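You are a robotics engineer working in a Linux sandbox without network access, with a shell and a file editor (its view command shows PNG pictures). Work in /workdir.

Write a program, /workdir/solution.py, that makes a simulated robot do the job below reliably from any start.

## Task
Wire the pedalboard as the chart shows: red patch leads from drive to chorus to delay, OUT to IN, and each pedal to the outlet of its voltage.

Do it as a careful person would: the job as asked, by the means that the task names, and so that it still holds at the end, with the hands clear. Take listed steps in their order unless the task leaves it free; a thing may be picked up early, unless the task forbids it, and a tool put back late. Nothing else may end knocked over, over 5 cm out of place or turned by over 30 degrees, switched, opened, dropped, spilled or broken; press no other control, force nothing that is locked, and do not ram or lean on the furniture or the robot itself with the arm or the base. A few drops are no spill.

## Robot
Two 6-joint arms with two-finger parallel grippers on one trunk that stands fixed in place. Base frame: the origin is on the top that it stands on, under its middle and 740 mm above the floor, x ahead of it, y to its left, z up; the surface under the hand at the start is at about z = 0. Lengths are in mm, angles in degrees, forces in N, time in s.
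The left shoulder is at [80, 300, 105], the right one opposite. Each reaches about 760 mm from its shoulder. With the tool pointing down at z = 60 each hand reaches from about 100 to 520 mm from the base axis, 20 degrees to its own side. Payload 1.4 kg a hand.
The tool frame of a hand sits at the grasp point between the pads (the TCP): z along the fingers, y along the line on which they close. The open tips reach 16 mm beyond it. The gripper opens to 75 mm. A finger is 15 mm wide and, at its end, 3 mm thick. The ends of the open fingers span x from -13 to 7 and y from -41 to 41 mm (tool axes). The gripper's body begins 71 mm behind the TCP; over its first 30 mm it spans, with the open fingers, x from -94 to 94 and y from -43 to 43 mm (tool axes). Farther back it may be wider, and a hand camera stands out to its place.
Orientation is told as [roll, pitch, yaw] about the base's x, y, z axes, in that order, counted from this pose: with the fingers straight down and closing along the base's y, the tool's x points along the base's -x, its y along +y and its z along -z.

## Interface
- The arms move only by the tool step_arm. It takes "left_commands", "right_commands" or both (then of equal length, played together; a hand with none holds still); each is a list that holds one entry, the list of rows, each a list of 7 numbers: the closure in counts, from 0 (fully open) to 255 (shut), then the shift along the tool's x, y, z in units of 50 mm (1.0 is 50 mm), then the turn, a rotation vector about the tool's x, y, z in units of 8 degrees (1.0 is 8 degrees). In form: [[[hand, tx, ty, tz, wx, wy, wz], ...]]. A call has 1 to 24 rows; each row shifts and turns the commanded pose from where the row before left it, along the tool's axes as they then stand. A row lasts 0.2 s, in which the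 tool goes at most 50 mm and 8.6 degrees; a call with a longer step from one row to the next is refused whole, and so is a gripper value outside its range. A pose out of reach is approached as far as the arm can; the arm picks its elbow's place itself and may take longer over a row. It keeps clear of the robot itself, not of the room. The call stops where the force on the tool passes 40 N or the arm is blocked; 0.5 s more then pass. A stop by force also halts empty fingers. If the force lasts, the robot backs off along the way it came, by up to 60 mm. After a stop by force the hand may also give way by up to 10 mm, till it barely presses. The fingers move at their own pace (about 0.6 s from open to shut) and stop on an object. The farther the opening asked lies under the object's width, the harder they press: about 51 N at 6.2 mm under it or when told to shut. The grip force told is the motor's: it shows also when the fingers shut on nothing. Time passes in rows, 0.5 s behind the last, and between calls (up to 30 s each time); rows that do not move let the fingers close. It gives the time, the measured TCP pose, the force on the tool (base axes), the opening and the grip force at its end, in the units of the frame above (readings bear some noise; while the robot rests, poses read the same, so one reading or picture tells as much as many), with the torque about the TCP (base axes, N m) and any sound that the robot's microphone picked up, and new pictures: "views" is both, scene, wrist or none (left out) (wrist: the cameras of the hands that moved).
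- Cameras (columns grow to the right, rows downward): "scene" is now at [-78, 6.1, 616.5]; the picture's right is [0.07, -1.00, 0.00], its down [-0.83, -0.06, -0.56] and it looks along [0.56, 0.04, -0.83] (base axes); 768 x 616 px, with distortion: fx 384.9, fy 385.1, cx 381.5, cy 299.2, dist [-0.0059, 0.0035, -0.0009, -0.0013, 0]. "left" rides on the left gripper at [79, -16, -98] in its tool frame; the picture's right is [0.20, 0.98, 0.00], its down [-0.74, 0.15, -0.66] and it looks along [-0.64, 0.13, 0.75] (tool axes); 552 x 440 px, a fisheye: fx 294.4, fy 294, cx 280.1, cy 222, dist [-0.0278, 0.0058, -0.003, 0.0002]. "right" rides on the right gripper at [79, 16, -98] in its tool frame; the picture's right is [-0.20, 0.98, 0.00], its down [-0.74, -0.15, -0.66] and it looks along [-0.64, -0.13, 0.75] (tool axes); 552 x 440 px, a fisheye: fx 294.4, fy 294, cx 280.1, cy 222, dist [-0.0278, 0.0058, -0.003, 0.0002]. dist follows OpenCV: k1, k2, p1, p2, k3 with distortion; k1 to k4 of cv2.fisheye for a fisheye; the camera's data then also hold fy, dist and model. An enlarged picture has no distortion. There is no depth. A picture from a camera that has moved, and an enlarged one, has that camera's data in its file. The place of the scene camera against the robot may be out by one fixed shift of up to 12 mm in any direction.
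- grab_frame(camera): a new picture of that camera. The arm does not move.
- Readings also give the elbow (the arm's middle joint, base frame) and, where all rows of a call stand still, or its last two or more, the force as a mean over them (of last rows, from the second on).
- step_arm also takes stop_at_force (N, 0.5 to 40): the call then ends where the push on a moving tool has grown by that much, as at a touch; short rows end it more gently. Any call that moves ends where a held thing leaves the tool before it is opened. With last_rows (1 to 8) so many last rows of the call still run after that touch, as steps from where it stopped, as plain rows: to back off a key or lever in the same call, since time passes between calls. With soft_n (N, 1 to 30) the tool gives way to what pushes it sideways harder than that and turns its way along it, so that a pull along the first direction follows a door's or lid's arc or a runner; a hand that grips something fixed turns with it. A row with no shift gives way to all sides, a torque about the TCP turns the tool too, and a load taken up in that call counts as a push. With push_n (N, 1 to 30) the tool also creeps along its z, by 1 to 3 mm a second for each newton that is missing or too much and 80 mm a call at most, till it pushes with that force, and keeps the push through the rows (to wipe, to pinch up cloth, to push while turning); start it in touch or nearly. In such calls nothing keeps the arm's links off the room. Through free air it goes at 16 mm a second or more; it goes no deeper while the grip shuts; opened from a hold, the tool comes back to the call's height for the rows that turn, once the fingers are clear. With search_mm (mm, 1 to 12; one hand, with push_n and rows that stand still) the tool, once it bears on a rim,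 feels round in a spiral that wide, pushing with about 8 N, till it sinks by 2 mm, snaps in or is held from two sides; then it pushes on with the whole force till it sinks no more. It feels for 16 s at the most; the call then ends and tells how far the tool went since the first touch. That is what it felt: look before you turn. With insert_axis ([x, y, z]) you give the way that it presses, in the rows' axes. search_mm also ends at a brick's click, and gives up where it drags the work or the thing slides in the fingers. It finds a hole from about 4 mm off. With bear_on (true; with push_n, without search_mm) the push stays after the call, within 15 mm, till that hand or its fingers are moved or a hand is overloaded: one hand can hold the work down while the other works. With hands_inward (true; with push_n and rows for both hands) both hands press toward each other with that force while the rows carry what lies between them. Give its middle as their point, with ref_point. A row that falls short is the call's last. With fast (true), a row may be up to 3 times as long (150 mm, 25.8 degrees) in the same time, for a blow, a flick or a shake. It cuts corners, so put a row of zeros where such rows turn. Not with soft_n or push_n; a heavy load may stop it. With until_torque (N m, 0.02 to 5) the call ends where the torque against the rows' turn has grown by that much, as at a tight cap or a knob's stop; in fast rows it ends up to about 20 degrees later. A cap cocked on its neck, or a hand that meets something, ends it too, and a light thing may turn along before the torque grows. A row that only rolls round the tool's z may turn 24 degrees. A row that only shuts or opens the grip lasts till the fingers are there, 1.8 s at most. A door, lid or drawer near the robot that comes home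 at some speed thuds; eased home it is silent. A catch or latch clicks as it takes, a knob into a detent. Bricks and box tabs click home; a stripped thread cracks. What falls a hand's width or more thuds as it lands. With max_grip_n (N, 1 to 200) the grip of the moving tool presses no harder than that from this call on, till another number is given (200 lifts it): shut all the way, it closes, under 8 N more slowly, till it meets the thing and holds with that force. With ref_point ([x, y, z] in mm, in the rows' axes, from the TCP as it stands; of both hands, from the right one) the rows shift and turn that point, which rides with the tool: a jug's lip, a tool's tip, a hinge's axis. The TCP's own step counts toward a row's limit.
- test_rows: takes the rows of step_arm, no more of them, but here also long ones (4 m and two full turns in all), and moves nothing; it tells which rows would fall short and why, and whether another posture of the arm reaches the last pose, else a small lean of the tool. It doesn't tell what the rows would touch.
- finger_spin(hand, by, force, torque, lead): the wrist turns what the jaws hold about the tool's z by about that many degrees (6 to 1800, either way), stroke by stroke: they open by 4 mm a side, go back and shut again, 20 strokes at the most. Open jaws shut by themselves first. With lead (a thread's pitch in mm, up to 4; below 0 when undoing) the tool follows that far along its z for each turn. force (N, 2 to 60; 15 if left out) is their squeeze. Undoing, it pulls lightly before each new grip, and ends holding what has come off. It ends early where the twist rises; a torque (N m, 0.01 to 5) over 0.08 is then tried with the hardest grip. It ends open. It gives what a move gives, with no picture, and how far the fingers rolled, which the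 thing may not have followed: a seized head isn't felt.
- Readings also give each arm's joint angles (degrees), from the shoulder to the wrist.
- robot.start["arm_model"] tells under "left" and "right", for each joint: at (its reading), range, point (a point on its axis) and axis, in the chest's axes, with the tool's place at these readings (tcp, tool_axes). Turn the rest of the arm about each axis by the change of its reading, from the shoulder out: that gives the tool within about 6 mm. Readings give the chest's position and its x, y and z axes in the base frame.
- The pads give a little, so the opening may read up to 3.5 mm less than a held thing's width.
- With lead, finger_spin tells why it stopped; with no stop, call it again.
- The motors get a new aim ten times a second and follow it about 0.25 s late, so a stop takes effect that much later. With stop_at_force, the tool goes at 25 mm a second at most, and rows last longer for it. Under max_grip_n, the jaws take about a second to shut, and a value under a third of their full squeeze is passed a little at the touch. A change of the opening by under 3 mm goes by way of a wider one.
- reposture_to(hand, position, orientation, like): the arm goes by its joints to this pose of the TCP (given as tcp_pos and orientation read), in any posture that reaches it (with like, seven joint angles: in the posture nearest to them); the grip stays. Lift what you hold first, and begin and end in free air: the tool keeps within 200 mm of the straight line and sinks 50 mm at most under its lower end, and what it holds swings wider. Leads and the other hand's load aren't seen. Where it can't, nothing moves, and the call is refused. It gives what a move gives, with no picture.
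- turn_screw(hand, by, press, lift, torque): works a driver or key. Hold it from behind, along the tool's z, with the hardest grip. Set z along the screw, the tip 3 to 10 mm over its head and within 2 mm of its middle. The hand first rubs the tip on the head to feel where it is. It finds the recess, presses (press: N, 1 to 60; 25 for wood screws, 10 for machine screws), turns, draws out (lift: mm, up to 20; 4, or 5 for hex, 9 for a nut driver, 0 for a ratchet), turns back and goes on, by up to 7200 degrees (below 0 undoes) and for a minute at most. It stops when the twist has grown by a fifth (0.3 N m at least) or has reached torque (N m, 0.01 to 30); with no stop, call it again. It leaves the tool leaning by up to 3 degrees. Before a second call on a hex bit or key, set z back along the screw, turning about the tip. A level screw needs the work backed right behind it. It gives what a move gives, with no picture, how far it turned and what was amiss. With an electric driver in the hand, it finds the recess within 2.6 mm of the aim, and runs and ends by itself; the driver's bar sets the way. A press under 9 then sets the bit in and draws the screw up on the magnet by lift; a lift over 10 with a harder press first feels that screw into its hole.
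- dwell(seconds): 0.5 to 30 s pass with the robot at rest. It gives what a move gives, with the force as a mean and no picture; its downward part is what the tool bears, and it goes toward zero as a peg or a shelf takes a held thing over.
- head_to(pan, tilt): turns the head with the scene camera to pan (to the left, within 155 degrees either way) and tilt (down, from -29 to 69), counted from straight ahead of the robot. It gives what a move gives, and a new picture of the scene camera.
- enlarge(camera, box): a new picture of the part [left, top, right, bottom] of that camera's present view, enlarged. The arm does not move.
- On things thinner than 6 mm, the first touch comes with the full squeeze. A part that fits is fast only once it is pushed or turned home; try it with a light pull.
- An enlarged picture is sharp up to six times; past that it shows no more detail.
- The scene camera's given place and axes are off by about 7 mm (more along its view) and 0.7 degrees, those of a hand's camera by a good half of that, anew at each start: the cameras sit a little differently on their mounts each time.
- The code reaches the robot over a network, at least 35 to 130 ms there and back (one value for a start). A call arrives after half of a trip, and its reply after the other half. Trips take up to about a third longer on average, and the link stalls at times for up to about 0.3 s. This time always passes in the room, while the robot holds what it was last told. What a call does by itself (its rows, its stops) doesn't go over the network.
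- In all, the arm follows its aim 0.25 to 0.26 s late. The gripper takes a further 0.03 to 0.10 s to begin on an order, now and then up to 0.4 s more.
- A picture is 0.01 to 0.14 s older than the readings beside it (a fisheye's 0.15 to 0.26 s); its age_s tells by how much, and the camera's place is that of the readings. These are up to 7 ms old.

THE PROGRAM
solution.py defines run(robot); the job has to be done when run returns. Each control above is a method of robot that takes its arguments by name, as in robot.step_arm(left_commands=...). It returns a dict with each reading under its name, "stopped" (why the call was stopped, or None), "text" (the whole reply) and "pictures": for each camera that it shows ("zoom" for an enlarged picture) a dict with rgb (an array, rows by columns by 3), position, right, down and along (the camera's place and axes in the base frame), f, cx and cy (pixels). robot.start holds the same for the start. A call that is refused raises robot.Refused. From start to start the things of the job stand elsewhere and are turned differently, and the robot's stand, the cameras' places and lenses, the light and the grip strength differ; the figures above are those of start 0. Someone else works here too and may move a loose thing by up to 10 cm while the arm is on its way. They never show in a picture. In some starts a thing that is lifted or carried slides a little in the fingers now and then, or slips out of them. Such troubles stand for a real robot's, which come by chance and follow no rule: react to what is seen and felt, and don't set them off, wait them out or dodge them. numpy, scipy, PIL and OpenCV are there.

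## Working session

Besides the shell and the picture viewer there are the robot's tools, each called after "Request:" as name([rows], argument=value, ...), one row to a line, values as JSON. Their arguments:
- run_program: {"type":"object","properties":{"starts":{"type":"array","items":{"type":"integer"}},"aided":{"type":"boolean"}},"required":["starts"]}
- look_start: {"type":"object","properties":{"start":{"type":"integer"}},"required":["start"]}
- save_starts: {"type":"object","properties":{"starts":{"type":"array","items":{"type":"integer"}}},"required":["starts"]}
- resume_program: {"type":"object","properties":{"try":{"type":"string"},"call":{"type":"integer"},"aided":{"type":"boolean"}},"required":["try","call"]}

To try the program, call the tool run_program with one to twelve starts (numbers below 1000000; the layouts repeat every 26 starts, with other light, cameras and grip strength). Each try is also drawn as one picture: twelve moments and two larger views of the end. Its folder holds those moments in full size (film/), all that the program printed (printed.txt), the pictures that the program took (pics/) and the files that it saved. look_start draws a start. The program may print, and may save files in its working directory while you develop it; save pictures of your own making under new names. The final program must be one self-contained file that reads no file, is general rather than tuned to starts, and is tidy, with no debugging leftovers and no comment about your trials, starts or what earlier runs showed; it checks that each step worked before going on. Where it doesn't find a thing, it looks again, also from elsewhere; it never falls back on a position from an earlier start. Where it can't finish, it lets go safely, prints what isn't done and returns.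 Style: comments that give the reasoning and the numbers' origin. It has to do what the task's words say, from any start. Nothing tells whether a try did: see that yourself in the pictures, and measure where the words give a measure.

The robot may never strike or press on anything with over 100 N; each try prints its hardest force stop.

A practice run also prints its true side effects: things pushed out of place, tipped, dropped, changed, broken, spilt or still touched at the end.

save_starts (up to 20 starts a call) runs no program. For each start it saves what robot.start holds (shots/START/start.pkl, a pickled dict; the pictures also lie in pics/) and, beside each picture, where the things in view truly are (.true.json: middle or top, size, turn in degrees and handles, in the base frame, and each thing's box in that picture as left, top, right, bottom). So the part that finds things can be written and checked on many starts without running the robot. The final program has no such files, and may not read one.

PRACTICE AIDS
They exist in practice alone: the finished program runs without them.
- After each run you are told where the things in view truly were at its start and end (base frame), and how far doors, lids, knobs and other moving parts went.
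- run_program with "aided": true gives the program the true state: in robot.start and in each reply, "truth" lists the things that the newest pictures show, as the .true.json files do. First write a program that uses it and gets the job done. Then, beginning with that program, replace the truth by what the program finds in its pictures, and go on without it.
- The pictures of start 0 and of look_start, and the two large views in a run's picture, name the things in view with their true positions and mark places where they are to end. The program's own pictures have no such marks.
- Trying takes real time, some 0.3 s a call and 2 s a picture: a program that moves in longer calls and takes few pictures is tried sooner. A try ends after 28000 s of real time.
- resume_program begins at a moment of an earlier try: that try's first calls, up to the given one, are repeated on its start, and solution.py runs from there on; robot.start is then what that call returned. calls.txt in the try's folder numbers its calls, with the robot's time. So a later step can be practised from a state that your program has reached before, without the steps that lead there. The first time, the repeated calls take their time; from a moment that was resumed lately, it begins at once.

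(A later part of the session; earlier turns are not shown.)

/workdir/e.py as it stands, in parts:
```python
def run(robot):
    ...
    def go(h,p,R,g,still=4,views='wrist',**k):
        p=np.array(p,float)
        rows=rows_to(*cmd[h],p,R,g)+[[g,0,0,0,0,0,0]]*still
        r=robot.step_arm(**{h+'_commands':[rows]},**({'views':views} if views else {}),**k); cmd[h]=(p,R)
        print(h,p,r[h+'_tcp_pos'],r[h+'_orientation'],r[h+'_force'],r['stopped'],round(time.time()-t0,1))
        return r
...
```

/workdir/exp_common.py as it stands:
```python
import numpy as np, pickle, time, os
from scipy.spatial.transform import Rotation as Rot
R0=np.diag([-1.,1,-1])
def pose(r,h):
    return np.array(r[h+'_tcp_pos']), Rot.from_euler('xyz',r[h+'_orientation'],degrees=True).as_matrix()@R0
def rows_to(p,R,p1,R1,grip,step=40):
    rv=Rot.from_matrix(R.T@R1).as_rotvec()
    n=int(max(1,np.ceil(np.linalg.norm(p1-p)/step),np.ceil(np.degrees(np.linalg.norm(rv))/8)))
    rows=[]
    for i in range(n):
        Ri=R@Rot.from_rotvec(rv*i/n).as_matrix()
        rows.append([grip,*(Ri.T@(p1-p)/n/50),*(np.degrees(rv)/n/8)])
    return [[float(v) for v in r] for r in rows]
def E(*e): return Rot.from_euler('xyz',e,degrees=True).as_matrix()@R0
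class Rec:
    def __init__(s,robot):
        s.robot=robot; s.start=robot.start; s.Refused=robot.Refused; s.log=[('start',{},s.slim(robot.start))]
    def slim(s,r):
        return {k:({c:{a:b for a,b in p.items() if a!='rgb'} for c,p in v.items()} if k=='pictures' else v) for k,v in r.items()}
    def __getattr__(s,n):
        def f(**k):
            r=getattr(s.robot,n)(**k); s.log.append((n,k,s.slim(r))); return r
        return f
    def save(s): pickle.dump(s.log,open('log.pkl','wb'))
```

Request:
run_program(starts=[0])

```text
start 0: the program ran to its end; ended at 65 s after 60 calls; force stops 0; side effects: none; picture: runs/004_start0/film.png
truly, at the start (base frame, mm): red patch lead middle [158.0, 316.0, 3.0]; patch plug middle [229.0, 239.0, 7.0], turned -14.0 degrees; patch plug middle [195.0, 218.0, 7.0], turned -22.0 degrees; red patch lead middle [331.0, 256.0, 3.0]; patch plug middle [349.0, 153.0, 7.0], turned -47.0 degrees; patch plug middle [309.0, 154.0, 7.0], turned -55.0 degrees; black power lead middle [218.0, -146.0, 2.0]; black power plug middle [221.0, 5.0, 6.0], turned -1.0 degrees; black power plug middle [261.0, -1.0, 6.0], turned 2.0 degrees; black power lead middle [339.0, -130.0, 2.0]; black power plug middle [314.0, 11.0, 6.0], turned 24.0 degrees; black power plug middle [352.0, 23.0, 6.0], turned 24.0 degrees; black power lead middle [467.0, -275.0, 2.0]; black power plug middle [597.0, -199.0, 6.0], turned -60.0 degrees; black power plug middle [612.0, -236.0, 6.0], turned -56.0 degrees; pedalboard middle [458.0, 83.0, 40.0], turned -90.0 degrees
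truly, at the end (base frame, mm): red patch lead middle [158.0, 316.0, 3.0]; patch plug middle [229.0, 239.0, 7.0], turned -14.0 degrees; patch plug middle [195.0, 218.0, 7.0], turned -22.0 degrees; red patch lead middle [331.0, 256.0, 3.0]; patch plug middle [349.0, 153.0, 7.0], turned -47.0 degrees; patch plug middle [309.0, 154.0, 7.0], turned -55.0 degrees; black power lead middle [218.0, -146.0, 2.0]; black power plug middle [221.0, 5.0, 6.0], turned -1.0 degrees; black power plug middle [261.0, -1.0, 6.0], turned 2.0 degrees; black power lead middle [339.0, -130.0, 2.0]; black power plug middle [314.0, 11.0, 6.0], turned 24.0 degrees; black power plug middle [352.0, 23.0, 6.0], turned 24.0 degrees; black power lead middle [467.0, -275.0, 2.0]; black power plug middle [597.0, -199.0, 6.0], turned -60.0 degrees; black power plug middle [612.0, -236.0, 6.0], turned -56.0 degrees; pedalboard middle [458.0, 83.0, 40.0], turned -90.0 degrees
1.0] None 53.5
right [258.   4. 100.] [261.8, 1.8, 97.6] [-0.1, -10.6, -19.7] [0.4, -1.1, -1.2] None 54.7
right [258.   3. 100.] [261.9, 1.8, 97.7] [-0.1, -10.6, -19.7] [0.0, -0.5, -0.9] None 55.4
right [258.   2. 100.] [261.8, 1.9, 97.7] [-0.1, -10.6, -19.7] [1.4, -0.5, -1.6] None 56.1
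right [258.   1. 100.] [261.8, 1.9, 97.8] [-0.1, -10.6, -19.7] [2.1, 2.2, -0.2] None 56.8
right [258.   0. 100.] [261.9, 1.8, 97.8] [-0.1, -10.6, -19.7] [2.5, 3.1, 0.5] None 57.5
right [258.  -1. 100.] [261.8, 0.9, 97.3] [-0.2, -10.5, -19.8] [3.5, 5.1, 1.7] None 58.2
right [258.  -2. 100.] [261.5, -0.1, 96.3] [-0.4, -10.5, -19.8] [3.6, 4.9, 1.4] None 59.2
right [258.  -2. 101.] [261.1, 0.1, 96.4] [-0.4, -10.5, -19.7] [3.3, 5.0, 0.5] None 59.7
right [258.  -2. 102.] [261.5, -0.2, 96.4] [-0.4, -10.4, -19.8] [2.7, 4.4, 0.2] None 60.4
right [258.  -2. 103.] [260.2, -0.7, 96.3] [-0.6, -10.4, -19.7] [2.1, 2.9, -0.5] None 61.1
right [258.  -2. 104.] [260.0, -1.7, 96.4] [-0.8, -10.3, -19.7] [2.0, 2.8, -0.3] None 61.7
right [258.  -2. 105.] [259.5, -2.6, 96.7] [-1.1, -10.3, -19.6] [1.7, 1.1, -2.3] None 62.1
right [258.  -2. 104.] [259.7, -2.7, 96.8] [-1.1, -10.3, -19.7] [1.0, 2.6, -0.8] None 63.1
right [258.  -2. 103.] [259.6, -2.6, 96.8] [-1.0, -10.3, -19.6] [2.0, 3.0, -0.6] None 63.7
right [258.  -2. 102.] [259.6, -2.6, 96.8] [-1.0, -10.3, -19.7] [1.4, 2.1, 0.5] None 64.2
right [258.  -2. 101.] [259.7, -2.6, 96.8] [-1.0, -10.3, -19.7] [2.2, 3.0, 0.0] None 64.8
right [258.  -2. 100.] [259.8, -2.5, 96.7] [-1.0, -10.3, -19.7] [3.3, 4.4, 2.1] None 65.4
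right [258.  -2.  99.] [259.1, -3.0, 95.2] [-1.1, -10.2, -19.6] [2.9, 4.2, 0.8] None 66.1
right [258.  -2.  98.] [259.2, -2.5, 95.2] [-1.0, -10.3, -19.6] [3.0, 4.2, 1.0] None 67.2
t: 64.5
left_tcp_pos: [299.6, 380.4, 149.3]
left_orientation: [0.5, -0.4, 0.3]
left_force: [-2.3, -0.7, -1.7]
left_mean force: [-2.21, -0.8, -1.28]
left_torque: [0.06, -0.03, 0.02]
left_finger_gap: 75.1
left_finger_force: 0.1
left_joint angles: [-15.6, 4.7, 0.0, 94.2, 80.7, 90.4, -15.3]
left_elbow: [101.7, 308.9, 365.1]
right_tcp_pos: [259.4, -2.6, 95.1]
right_orientation: [-1.0, -10.3, -19.7]
right_force: [2.8, 4.2, 1.4]
right_mean force: [3.26, 4.71, 1.69]
right_torque: [-0.1, 0.02, -0.01]
right_finger_gap: 75.0
right_finger_force: 0.0
right_joint angles: [54.2, 19.9, 0.0, 86.7, 71.4, 100.1, 73.8]
right_elbow: [124.2, -214.6, 353.9]
chest position: [0.2, -0.2, 105.1]
chest axes: [[1.0, 0.0, 0.0], [0.0, 1.0, 0.0], [0.0, 0.0, 1.0]]
head pan, tilt: [4.2, 56.1]
```

```bash
cd /workdir; ls runs; ls runs/004*/; cat runs/004*/printed.txt
```

```text
003_start0
004_start0
calls.txt
film
film.png
log.pkl
pics
printed.txt
solution.py
/workdir/runs/004_start0 True 2
left [300. 380. 150.] [305.5, 379.1, 149.5] [-0.3, -0.3, 0.1] [4.5, 0.8, 2.7] None 1.2
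left [330. 270.  70.] [330.3, 269.4, 75.1] [-0.6, -0.7, -0.3] [-0.6, 1.2, 2.2] None 5.9
left [330. 160.  70.] [328.6, 158.7, 68.0] [-0.1, -13.9, -0.6] [4.8, -1.9, 1.4] None 9.5
left [320. 200. 110.] [318.5, 200.4, 102.0] [0.4, -13.9, -24.8] [-1.2, -0.4, -3.0] None 13.2
left [320.  60.  80.] [317.7, 60.8, 79.9] [-0.5, -14.7, 19.7] [-4.5, 5.0, -2.4] None 16.9
left [260. 150. 100.] [264.1, 146.9, 99.5] [0.4, -10.7, 0.3] [2.3, -3.4, 1.0] None 20.3
left [300. 380. 150.] [297.5, 379.9, 147.8] [0.6, 0.0, 0.4] [-4.1, -1.4, -3.8] None 23.9
right [ 330. -110.   70.] [330.0, -108.4, 75.3] [0.7, -0.1, 0.6] [2.4, 1.0, 1.9] None 27.4
right [330. -30.  70.] [324.0, -32.4, 71.1] [-0.2, -14.1, 0.6] [-3.0, -3.3, -1.3] None 30.7
right [ 320. -150.  110.] [325.7, -147.1, 110.1] [-0.5, -15.6, 29.5] [4.8, 3.1, 2.4] None 34.1
right [320.  60.  80.] [318.0, 60.6, 82.2] [0.8, -14.9, 0.4] [-4.0, -5.7, -1.5] None 38.1
right [260.   0. 100.] [263.2, 1.3, 97.3] [-0.1, -10.6, -19.4] [2.0, 3.7, 2.2] None 42.2
right [260.   0. 100.] [263.1, 1.2, 97.3] [-0.1, -10.6, -19.4] [2.9, 3.8, 1.9] None 44.0
right [260.   0. 100.] [263.1, 1.2, 97.3] [-0.1, -10.6, -19.4] [3.3, 3.6, 1.3] None 44.7
right [261.   0. 100.] [263.3, 1.0, 97.3] [-0.1, -10.6, -19.4] [1.5, 2.1, 0.3] None 45.4
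right [262.   0. 100.] [263.6, 0.8, 97.2] [-0.1, -10.6, -19.5] [1.2, 1.6, 0.9] None 46.5
right [263.   0. 100.] [264.0, 0.5, 97.2] [-0.1, -10.6, -19.5] [0.9, 0.2, -0.3] None 47.2
right [264.   0. 100.] [264.0, 0.6, 97.3] [-0.1, -10.6, -19.5] [-0.9, -1.0, -1.6] None 47.8
right [263.   0. 100.] [264.0, 0.6, 97.3] [-0.1, -10.6, -19.5] [-0.7, -0.6, -1.8] None 48.3
right [262.   0. 100.] [263.8, 0.8, 97.3] [-0.1, -10.6, -19.5] [-0.4, 1.1, -0.2] None 48.8
right [261.   0. 100.] [263.3, 1.0, 97.4] [-0.1, -10.6, -19.4] [-0.7, 0.3, -0.5] None 49.4
right [260.   0. 100.] [263.3, 1.0, 97.4] [-0.1, -10.6, -19.4] [2.4, 1.3, -0.4] None 50.6
right [259.   0. 100.] [263.0, 1.2, 97.5] [-0.1, -10.6, -19.4] [2.9, 3.6, 0.0] None 51.1
right [258.   0. 100.] [262.7, 1.5, 97.5] [0.0, -10.6, -19.5] [3.0, 2.8, 1.5] None 51.8
right [258.   1. 100.] [262.5, 1.7, 97.5] [0.0, -10.6, -19.6] [2.7, 1.4, 0.4] None 52.4
right [258.   2. 100.] [262.5, 1.7, 97.5] [0.0, -10.6, -19.6] [2.0, 0.8, 0.1] None 52.9
right [258.   3. 100.] [262.2, 1.8, 97.6] [-0.1, -10.6, -19.6] [0.7, -0.8, -1.0] None 53.5
right [258.   4. 100.] [261.8, 1.8, 97.6] [-0.1, -10.6, -19.7] [0.4, -1.1, -1.2] None 54.7
right [258.   3. 100.] [261.9, 1.8, 97.7] [-0.1, -10.6, -19.7] [0.0, -0.5, -0.9] None 55.4
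right [258.   2. 100.] [261.8, 1.9, 97.7] [-0.1, -10.6, -19.7] [1.4, -0.5, -1.6] None 56.1
right [258.   1. 100.] [261.8, 1.9, 97.8] [-0.1, -10.6, -19.7] [2.1, 2.2, -0.2] None 56.8
right [258.   0. 100.] [261.9, 1.8, 97.8] [-0.1, -10.6, -19.7] [2.5, 3.1, 0.5] None 57.5
right [258.  -1. 100.] [261.8, 0.9, 97.3] [-0.2, -10.5, -19.8] [3.5, 5.1, 1.7] None 58.2
right [258.  -2. 100.] [261.5, -0.1, 96.3] [-0.4, -10.5, -19.8] [3.6, 4.9, 1.4] None 59.2
right [258.  -2. 101.] [261.1, 0.1, 96.4] [-0.4, -10.5, -19.7] [3.3, 5.0, 0.5] None 59.7
right [258.  -2. 102.] [261.5, -0.2, 96.4] [-0.4, -10.4, -19.8] [2.7, 4.4, 0.2] None 60.4
right [258.  -2. 103.] [260.2, -0.7, 96.3] [-0.6, -10.4, -19.7] [2.1, 2.9, -0.5] None 61.1
right [258.  -2. 104.] [260.0, -1.7, 96.4] [-0.8, -10.3, -19.7] [2.0, 2.8, -0.3] None 61.7
right [258.  -2. 105.] [259.5, -2.6, 96.7] [-1.1, -10.3, -19.6] [1.7, 1.1, -2.3] None 62.1
right [258.  -2. 104.] [259.7, -2.7, 96.8] [-1.1, -10.3, -19.7] [1.0, 2.6, -0.8] None 63.1
right [258.  -2. 103.] [259.6, -2.6, 96.8] [-1.0, -10.3, -19.6] [2.0, 3.0, -0.6] None 63.7
right [258.  -2. 102.] [259.6, -2.6, 96.8] [-1.0, -10.3, -19.7] [1.4, 2.1, 0.5] None 64.2
right [258.  -2. 101.] [259.7, -2.6, 96.8] [-1.0, -10.3, -19.7] [2.2, 3.0, 0.0] None 64.8
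right [258.  -2. 100.] [259.8, -2.5, 96.7] [-1.0, -10.3, -19.7] [3.3, 4.4, 2.1] None 65.4
right [258.  -2.  99.] [259.1, -3.0, 95.2] [-1.1, -10.2, -19.6] [2.9, 4.2, 0.8] None 66.1
right [258.  -2.  98.] [259.2, -2.5, 95.2] [-1.0, -10.3, -19.6] [3.0, 4.2, 1.0] None 67.2
t: 64.5
left_tcp_pos: [299.6, 380.4, 149.3]
left_orientation: [0.5, -0.4, 0.3]
left_force: [-2.3, -0.7, -1.7]
left_mean force: [-2.21, -0.8, -1.28]
left_torque: [0.06, -0.03, 0.02]
left_finger_gap: 75.1
left_finger_force: 0.1
left_joint angles: [-15.6, 4.7, 0.0, 94.2, 80.7, 90.4, -15.3]
left_elbow: [101.7, 308.9, 365.1]
right_tcp_pos: [259.4, -2.6, 95.1]
right_orientation: [-1.0, -10.3, -19.7]
right_force: [2.8, 4.2, 1.4]
right_mean force: [3.26, 4.71, 1.69]
right_torque: [-0.1, 0.02, -0.01]
right_finger_gap: 75.0
right_finger_force: 0.0
right_joint angles: [54.2, 19.9, 0.0, 86.7, 71.4, 100.1, 73.8]
right_elbow: [124.2, -214.6, 353.9]
chest position: [0.2, -0.2, 105.1]
chest axes: [[1.0, 0.0, 0.0], [0.0, 1.0, 0.0], [0.0, 0.0, 1.0]]
head pan, tilt: [4.2, 56.1]
```

```bash
cd /workdir; cat > kin.py <<'EOF'
from exp_common import *
J=[0,1,3,4,5,6]
class Kin:
    def __init__(s,start,h):
        m=start['arm_model'][h]
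        s.q0=np.array(m['at'])[J]; s.pt=np.array(m['point'])[J]+start['chest position']; s.ax=np.array(m['axis'])[J]
        s.ax/=np.linalg.norm(s.ax,axis=1)[:,None]
        s.p0=np.array(m['tcp'])+start['chest position']; s.R0=Rot.from_matrix(np.array(m['tool_axes']).T).as_matrix()
        s.rng=np.array(m['range'])[J]
    def fk(s,q,jac=False):
        R=np.eye(3);t=np.zeros(3);A=[];P=[]
        for i in range(6):
            A.append(R@s.ax[i]);P.append(R@s.pt[i]+t)
            Ri=Rot.from_rotvec(s.ax[i]*np.radians(q[i]-s.q0[i])).as_matrix()
            t=t+R@(s.pt[i]-Ri@s.pt[i]);R=R@Ri
        p=R@s.p0+t;R=R@s.R0
        if not jac: return p,R
        A=np.array(A);P=np.array(P)
        return p,R,np.vstack([np.cross(A,p-P).T,A.T])
    def ik(s,p,R,q):
        q=np.array(q,float)
        for _ in range(30):
            p1,R1,Jm=s.fk(q,True)
            e=np.r_[p-p1,Rot.from_matrix(R@R1.T).as_rotvec()]
            d=np.degrees(np.linalg.solve(Jm,e)); q+=d*min(1,20/max(abs(d).max(),1e-9))
            if abs(d).max()<1e-4:break
        return q
def replay(log):
    cmd={h:pose(log[0][2],h) for h in('left','right')}
    out=[]
    for n,k,r in log[1:]:
        if n=='step_arm':
            for h in cmd:
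                if h+'_commands' in k:
                    p,R=cmd[h]
                    for row in k[h+'_commands'][0]:
                        p=p+R@np.array(row[1:4])*50;R=R@Rot.from_rotvec(np.radians(np.array(row[4:])*8)).as_matrix()
                    cmd[h]=(p,R); out.append((h,p,R,r))
    return out
EOF
python3 -c "
from kin import *
np.set_printoptions(precision=2,suppress=True,linewidth=200)
log=pickle.load(open('runs/004_start0/log.pkl','rb'))
K={h:Kin(log[0][2],h) for h in('left','right')}
for h,p,R,r in replay(log):
    q=np.array(r[h+'_joint angles'])[J]; pm,Rm=pose(r,h); p1,R1=K[h].fk(q)
    qm=K[h].ik(pm,Rm,q); qc=K[h].ik(p,R,q)
    print(h[0],p1-pm,qm,qc-qm)
for h in K: print(K[h].pt, K[h].ax, K[h].p0)
"
```

```text
l [ 0.14 -0.02  0.34] [-15.55   6.06  92.62  81.11  89.63 -15.45] [-0.23 -0.92  0.95  0.18  0.37 -0.33]
l [0.11 0.01 0.16] [  5.28   9.83 105.21  64.21  89.46   4.98] [ 0.14  0.84  0.3  -0.39  0.54  0.44]
l [ 0.29 -0.31  0.22] [ 27.44   5.12 111.42  50.96  96.13  26.16] [-0.01 -0.79  0.44 -0.54  0.71  0.47]
l [ 0.12 -0.41  0.11] [ 21.32  -2.06 111.08  57.08  89.56  -3.38] [-0.32 -0.78 -1.    0.72 -0.6  -0.48]
l [ 0.13 -0.33  0.12] [ 42.7   15.55  95.99  61.08 102.75  61.51] [ 0.08  0.78 -1.04  0.66  0.55  0.46]
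l [0.05 0.05 0.02] [ 35.45  -3.58 112.88  62.22  96.55  35.3 ] [-0.49 -0.82  0.68  0.41 -0.84 -0.76]
l [ 0.07 -0.05 -0.09] [-15.63   4.44  94.84  80.57  90.58 -15.23] [-0.16  0.7  -1.27  0.72 -0.58 -0.56]
r [ 0.23 -0.06 -0.1 ] [31.25 21.41 90.37 67.77 89.46 30.66] [-0.03  0.35  0.74 -0.65  0.55  0.57]
r [ 0.46 -0.2  -0.07] [ 45.27  21.15  90.66  58.2  100.01  43.82] [-0.16  0.63 -0.59 -0.76  0.56  0.3 ]
r [ 0.08 -0.26 -0.2 ] [ 30.25   2.71 104.55  57.15  90.71   0.73] [-0.21 -0.84  0.85  0.59 -0.69 -0.69]
r [-0.17 -0.26 -0.39] [ 54.31  36.5   65.01  68.92 101.52  52.84] [-0.05  0.88 -0.97  0.75  0.62  0.48]
r [ 0.34 -0.16  0.21] [ 54.15  20.23  85.81  71.02 100.2   73.31] [-0.   -0.62  0.25  0.54 -0.57  0.62]
r [ 0.17 -0.42 -0.23] [ 54.16  20.2   85.85  71.01 100.2   73.31] [-0.01 -0.59  0.21  0.55 -0.57  0.61]
r [ 0.17 -0.42 -0.23] [ 54.16  20.2   85.85  71.01 100.2   73.31] [-0.01 -0.59  0.21  0.55 -0.57  0.61]
r [-0.03 -0.22 -0.23] [ 54.11  20.18  85.87  71.   100.2   73.26] [-0.09 -0.45  0.02  0.59 -0.58  0.53]
r [ 0.2  -0.38 -0.13] [ 54.06  20.19  85.89  70.98 100.2   73.31] [-0.16 -0.32 -0.17  0.63 -0.59  0.36]
r [ 0.32 -0.43 -0.13] [ 53.98  20.18  85.9   70.96 100.19  73.23] [-0.21 -0.18 -0.35  0.67 -0.59  0.31]
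r [ 0.59 -0.17  0.21] [ 53.99  20.2   85.85  71.   100.19  73.24] [-0.34 -0.07 -0.48  0.66 -0.6   0.17]
r [ 0.59 -0.17  0.21] [ 53.99  20.2   85.85  71.   100.19  73.24] [-0.22 -0.2  -0.31  0.64 -0.59  0.3 ]
r [-0.   -0.38 -0.23] [ 54.03  20.21  85.84  71.01 100.2   73.28] [-0.13 -0.34 -0.12  0.6  -0.59  0.38]
r [-0.03 -0.22 -0.33] [ 54.11  20.18  85.85  71.02 100.2   73.26] [-0.09 -0.44  0.04  0.57 -0.58  0.53]
r [-0.03 -0.22 -0.33] [ 54.11  20.18  85.85  71.02 100.2   73.26] [ 0.04 -0.57  0.21  0.54 -0.57  0.66]
r [ 0.31 -0.34  0.17] [ 54.17  20.18  85.83  71.05 100.2   73.32] [ 0.11 -0.7   0.41  0.49 -0.57  0.73]
r [ 0.11 -0.21  0.17] [ 54.22  20.11  85.93  70.95 100.18  73.46] [ 0.19 -0.75  0.47  0.56 -0.54  0.72]
r [ 0.36 -0.27  0.17] [ 54.26  20.12  85.91  70.98 100.18  73.6 ] [ 0.23 -0.57  0.24  0.62 -0.55  0.67]
r [ 0.36 -0.27  0.17] [ 54.26  20.12  85.91  70.98 100.18  73.6 ] [ 0.33 -0.38 -0.02  0.7  -0.54  0.77]
r [-0.09 -0.29  0.07] [ 54.32  20.19  85.79  71.14 100.22  73.68] [ 0.36 -0.27 -0.15  0.62 -0.57  0.78]
r [ 0.08 -0.57  0.07] [ 54.37  20.14  85.85  71.15 100.22  73.83] [ 0.4  -0.03 -0.48  0.7  -0.57  0.72]
r [-0.02 -0.57 -0.03] [ 54.36  20.16  85.82  71.18 100.22  73.82] [ 0.32 -0.23 -0.18  0.59 -0.57  0.64]
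r [ 0.08 -0.67 -0.03] [ 54.38  20.16  85.81  71.18 100.22  73.84] [ 0.21 -0.42  0.08  0.5  -0.58  0.53]
r [ 0.08 -0.67 -0.13] [ 54.38  20.16  85.79  71.2  100.22  73.84] [ 0.12 -0.61  0.36  0.39 -0.58  0.43]
r [-0.02 -0.57 -0.13] [ 54.36  20.15  85.79  71.2  100.22  73.82] [ 0.05 -0.8   0.61  0.32 -0.59  0.36]
r [ 0.6  -0.03 -0.07] [ 54.26  20.09  85.99  71.18 100.15  73.84] [ 0.06 -0.93  0.66  0.25 -0.52  0.25]
r [ 0.09 -0.2  -0.38] [ 54.23  20.06  86.26  71.14 100.21  73.84] [-0.01 -1.08  0.65  0.22 -0.58  0.15]
r [ 0.26 -0.67 -0.48] [ 54.3   20.05  86.26  71.15 100.21  73.81] [-0.08 -1.08  0.44  0.43 -0.58  0.18]
r [ 0.37 -0.78  0.11] [ 54.17  20.07  86.24  71.18 100.11  73.79] [ 0.05 -1.1   0.24  0.63 -0.48  0.2 ]
r [ 0.67 -0.55  0.22] [ 54.32  19.99  86.36  71.33 100.17  73.87] [-0.1  -1.04 -0.1   0.7  -0.54  0.12]
r [ 0.34 -0.32  0.13] [ 54.23  19.99  86.35  71.56 100.12  73.83] [-0.01 -1.04 -0.31  0.7  -0.5   0.17]
r [ 0.09 -0.46 -0.15] [ 54.25  20.03  86.22  71.92 100.21  73.8 ] [-0.03 -1.08 -0.41  0.56 -0.58  0.2 ]
r [-0.11 -0.36 -0.25] [ 54.22  20.04  86.19  71.95 100.21  73.86] [ 0.   -1.08 -0.15  0.3  -0.58  0.14]
r [-0.25 -0.29 -0.23] [ 54.23  19.95  86.31  71.81 100.18  73.75] [-0.01 -0.99 -0.05  0.22 -0.55  0.24]
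r [-0.25 -0.29 -0.23] [ 54.23  19.95  86.31  71.83 100.18  73.85] [-0.01 -0.98  0.17 -0.02 -0.55  0.14]
r [ 0.42 -0.29 -0.23] [ 54.21  19.96  86.29  71.83 100.18  73.84] [ 0.01 -0.99  0.4  -0.25 -0.55  0.16]
r [-0.2  -0.04 -0.13] [ 54.21  20.    86.27  71.82 100.18  73.84] [ 0.01 -1.01  0.64 -0.46 -0.55  0.16]
r [-0.02 -0.23 -0.38] [ 54.22  19.95  86.69  71.56 100.11  73.77] [-0.   -0.96  0.44 -0.43 -0.48  0.23]
r [ 0.13 -0.38 -0.39] [ 54.29  19.94  86.69  71.45 100.18  73.81] [-0.07 -0.94  0.65 -0.54 -0.55  0.18]
[[ 60.2 299.8  64.2]
 [ 80.2 299.6 105.1]
 [192.3 298.5 344.1]
 [444.4 296.  354. ]
 [483.  295.7 279.6]
 [443.1 295.6 244.7]] [[ 0.    0.   -1.  ]
 [ 0.01  1.    0.  ]
 [ 0.01  1.    0.  ]
 [ 0.01  1.    0.  ]
 [ 1.   -0.01 -0.01]
 [ 0.01  0.01  1.  ]] [397.6 293.9 114.3]
[[  60.2 -300.2   64.2]
 [  80.2 -300.   105.1]
 [ 195.9 -299.1  342.4]
 [ 447.5 -297.   361.2]
 [ 485.4 -296.7  286.4]
 [ 445.2 -296.7  252. ]] [[ 0.    0.    1.  ]
 [-0.01  1.    0.  ]
 [-0.01  1.    0.  ]
 [-0.01  1.    0.  ]
 [-1.   -0.01  0.02]
 [-0.02  0.01 -1.  ]] [ 398.5 -295.1  121.9]
```

```bash
cd /workdir; cat > cam.py <<'EOF'
import numpy as np, cv2, json
def load(f):
    p=json.load(open(f+'.json')); p={k:(np.array(v) if isinstance(v,list) else v) for k,v in p.items()}
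    p['rgb']=cv2.imread(f+'.png')[:,:,::-1].copy(); return p
def axes(p): return np.array([p['right'],p['down'],p['along']]).T
def to_px(p,C):
    C=np.atleast_2d(C); x=C[:,0]/C[:,2]; y=C[:,1]/C[:,2]; d=p.get('dist')
    if p.get('model')=='fisheye':
        r=np.hypot(C[:,0],C[:,1])+1e-12; t=np.arctan2(r,C[:,2]); td=t*(1+d[0]*t**2+d[1]*t**4+d[2]*t**6+d[3]*t**8)
        x=C[:,0]/r*td; y=C[:,1]/r*td
    elif d is not None:
        r2=x*x+y*y; k=1+d[0]*r2+d[1]*r2**2+d[4]*r2**3
        x,y=x*k+2*d[2]*x*y+d[3]*(r2+2*x*x), y*k+d[2]*(r2+2*y*y)+2*d[3]*x*y
    return np.c_[p['f']*x+p['cx'],p.get('fy',p['f'])*y+p['cy']]
def proj(p,P): return to_px(p,(np.atleast_2d(P)-p['position'])@axes(p))
EOF
python3 -c "
from cam import *
np.set_printoptions(precision=1,suppress=True,linewidth=200)
a=load('runs/003_start0/pics/001_zoom');b=load('runs/003_start0/pics/002_zoom')
def hit(u,v,ax,val):
    p=a if u<768 else b; u=u%768
    d=axes(p)@[(u-p['cx'])/p['f'],(v-p['cy'])/p['f'],1]
    return p['position']+d*(val-p['position'][ax])/d[ax]
print('cheeks',hit(17,437,2,0),hit(33,437,2,0),hit(1503,531,2,0),hit(1522,533,2,0), 'front bottom',hit(700,478,2,0))
for X in (392,396):
  print(X)
  for n,pts in dict(dr=[(23,322),(313,338),(337,419),(50,402),(91,377),(184,383),(276,389)],ch=[(394,345),(686,362),(695,443),(410,426),(455,401),(548,407),(640,413)],de=[(769,367),(1064,384),(1056,466),(771,448),(820,424),(913,430),(1007,436)],su=[(1139,396),(1502,417),(1479,492),(1136,469),(1200,449),(1313,455),(1426,463)]).items():
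    print(n,*[hit(*q,0,X)[1:]-[83,0] for q in pts])
print([hit(*q,2,62) for q in [(459,90),(730,106),(394,345)]],[hit(*q,2,58) for q in [(1149,215),(1487,235),(1139,396)]])
"
cd runs/004_start0/pics; ls | grep png | tr '\n' ' '; python3 -c "
import cv2,numpy as np
a=[cv2.imread(f) for f in ['006_left.png','007_zoom.png','012_left.png','017_right.png','018_zoom.png','023_right.png']]
a=[x[:440] for x in a]
cv2.imwrite('/workdir/v/a.png',np.vstack([np.hstack(a[:3]),np.hstack(a[3:])]))
"
```

```text
cheeks [402.1 358.9   0. ] [402.5 353.4   0. ] [ 399.2 -147.6    0. ] [ 398.8 -153.9    0. ] front bottom [401.7 122.7   0. ]
392
dr [246.7  71.8] [154.1  72. ] [155.2  32.5] [250.7  32.7] [232.7  46.7] [202.2  46.4] [172.2  46. ]
ch [128.7  70.8] [36.7 70.6] [37.4 30.8] [131.3  31. ] [113.9  45.1] [83.8 44.8] [54.  44.4]
de [10.9 70.6] [-81.   70.4] [-80.2  29.8] [12.7 30.5] [-3.9 44.2] [-33.8  43.9] [-64.   43.6]
su [-104.5   66.8] [-216.4   66.6] [-216.6   29. ] [-106.1   30.6] [-125.6   42.6] [-161.5   42.9] [-197.4   42.1]
396
dr [249.4  67.1] [156.1  67.3] [157.2  27.5] [253.5  27.7] [235.3  41.8] [204.6  41.5] [174.3  41.1]
ch [130.5  66.2] [37.7 65.9] [38.4 25.8] [133.1  26. ] [115.6  40.3] [85.1 39.9] [55.1 39.6]
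de [11.7 65.9] [-81.   65.8] [-80.2  24.8] [13.5 25.6] [-3.3 39.4] [-33.4  39. ] [-63.8  38.7]
su [-104.7   62.1] [-217.6   61.9] [-217.8   24. ] [-106.3   25.6] [-126.    37.8] [-162.2   38. ] [-198.4   37.3]
[array([516.7, 216.5,  62. ]), array([515.7, 122.1,  62. ]), array([399.6, 215. ,  62. ])] [array([478.8, -23.2,  58. ]), array([ 477.9, -135.5,   58. ]), array([399.5, -21.9,  58. ])]
000_left.png 000_right.png 000_scene.png 002_zoom.png 003_zoom.png 004_left.png 005_zoom.png 006_left.png 008_zoom.png 009_left.png 010_zoom.png 011_left.png 012_zoom.png 013_left.png 015_zoom.png 016_left.png 017_zoom.png 018_right.png 020_zoom.png 021_right.png 022_zoom.png 023_right.png 024_zoom.png 025_right.png 027_zoom.png 028_right.png 029_zoom.png [ WARN:0@0.017] global loadsave.cpp:275 findDecoder imread_('007_zoom.png'): can't open/read file: check file path/integrity
[ WARN:0@0.017] global loadsave.cpp:275 findDecoder imread_('012_left.png'): can't open/read file: check file path/integrity
[ WARN:0@0.017] global loadsave.cpp:275 findDecoder imread_('017_right.png'): can't open/read file: check file path/integrity
[ WARN:0@0.018] global loadsave.cpp:275 findDecoder imread_('018_zoom.png'): can't open/read file: check file path/integrity
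Traceback (most recent call last):
  File "<string>", line 4, in <module>
    a=[x[:440] for x in a]
       ~^^^^^^
TypeError: 'NoneType' object is not subscriptable
```

View /workdir/v/a.png

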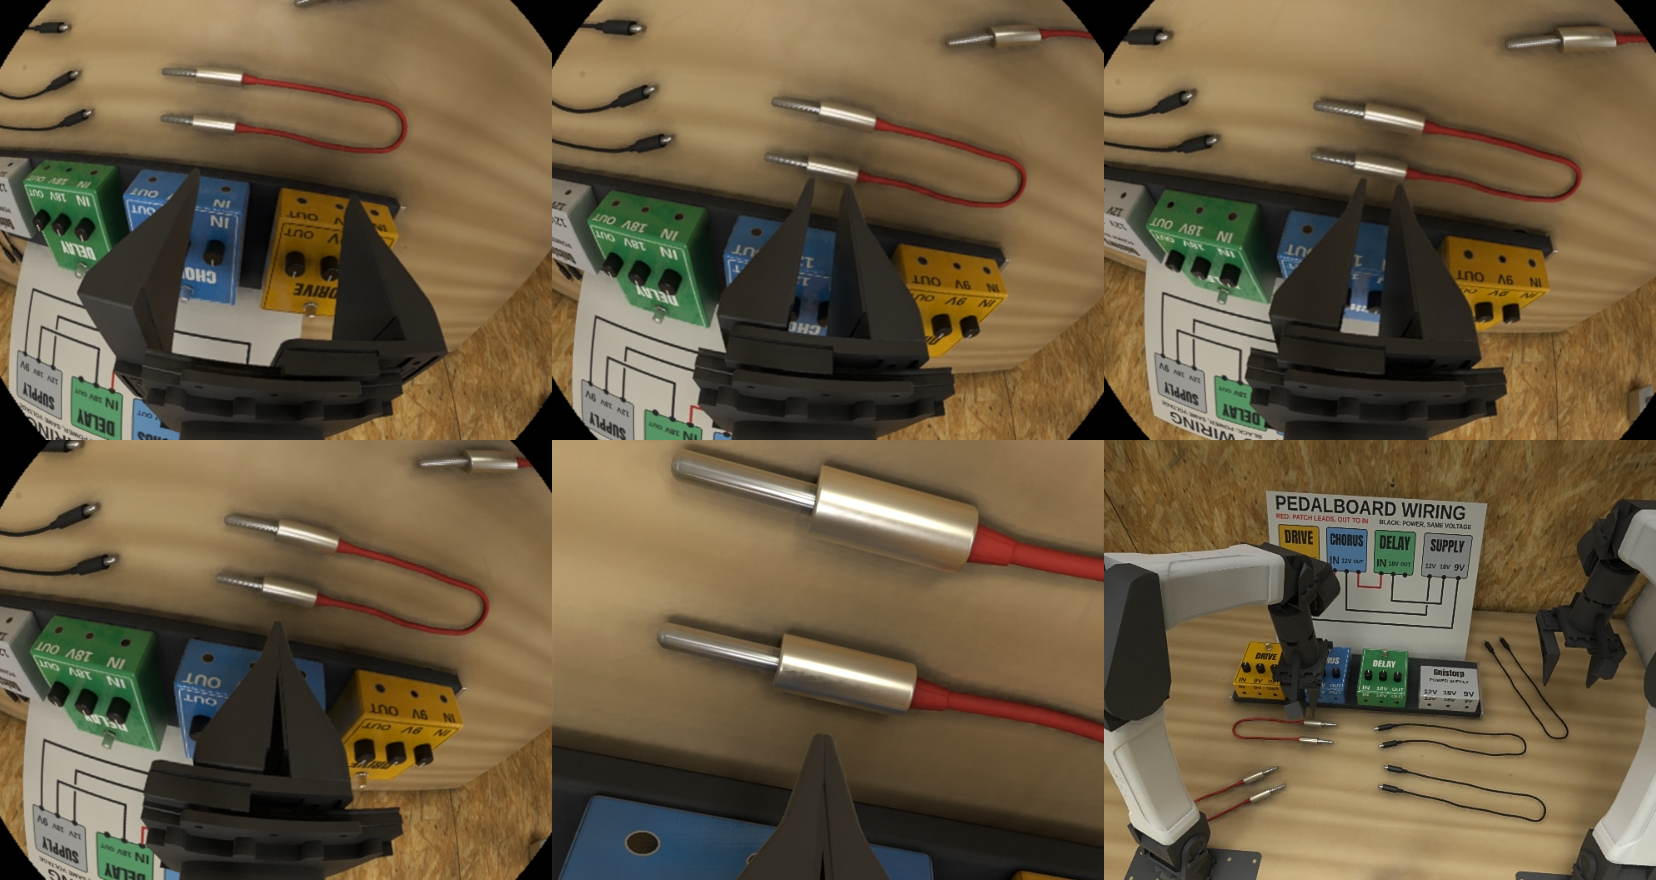

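```bash
cd /workdir/runs/004_start0/pics; python3 -c "
import cv2,numpy as np
a=[cv2.imread(f) for f in ['006_left.png','008_zoom.png','011_left.png','018_right.png','020_zoom.png','025_right.png']]
a=[x[:440] for x in a]
cv2.imwrite('/workdir/v/a.png',np.vstack([np.hstack(a[:3]),np.hstack(a[3:])]))
"
```

```text
(no output)
```

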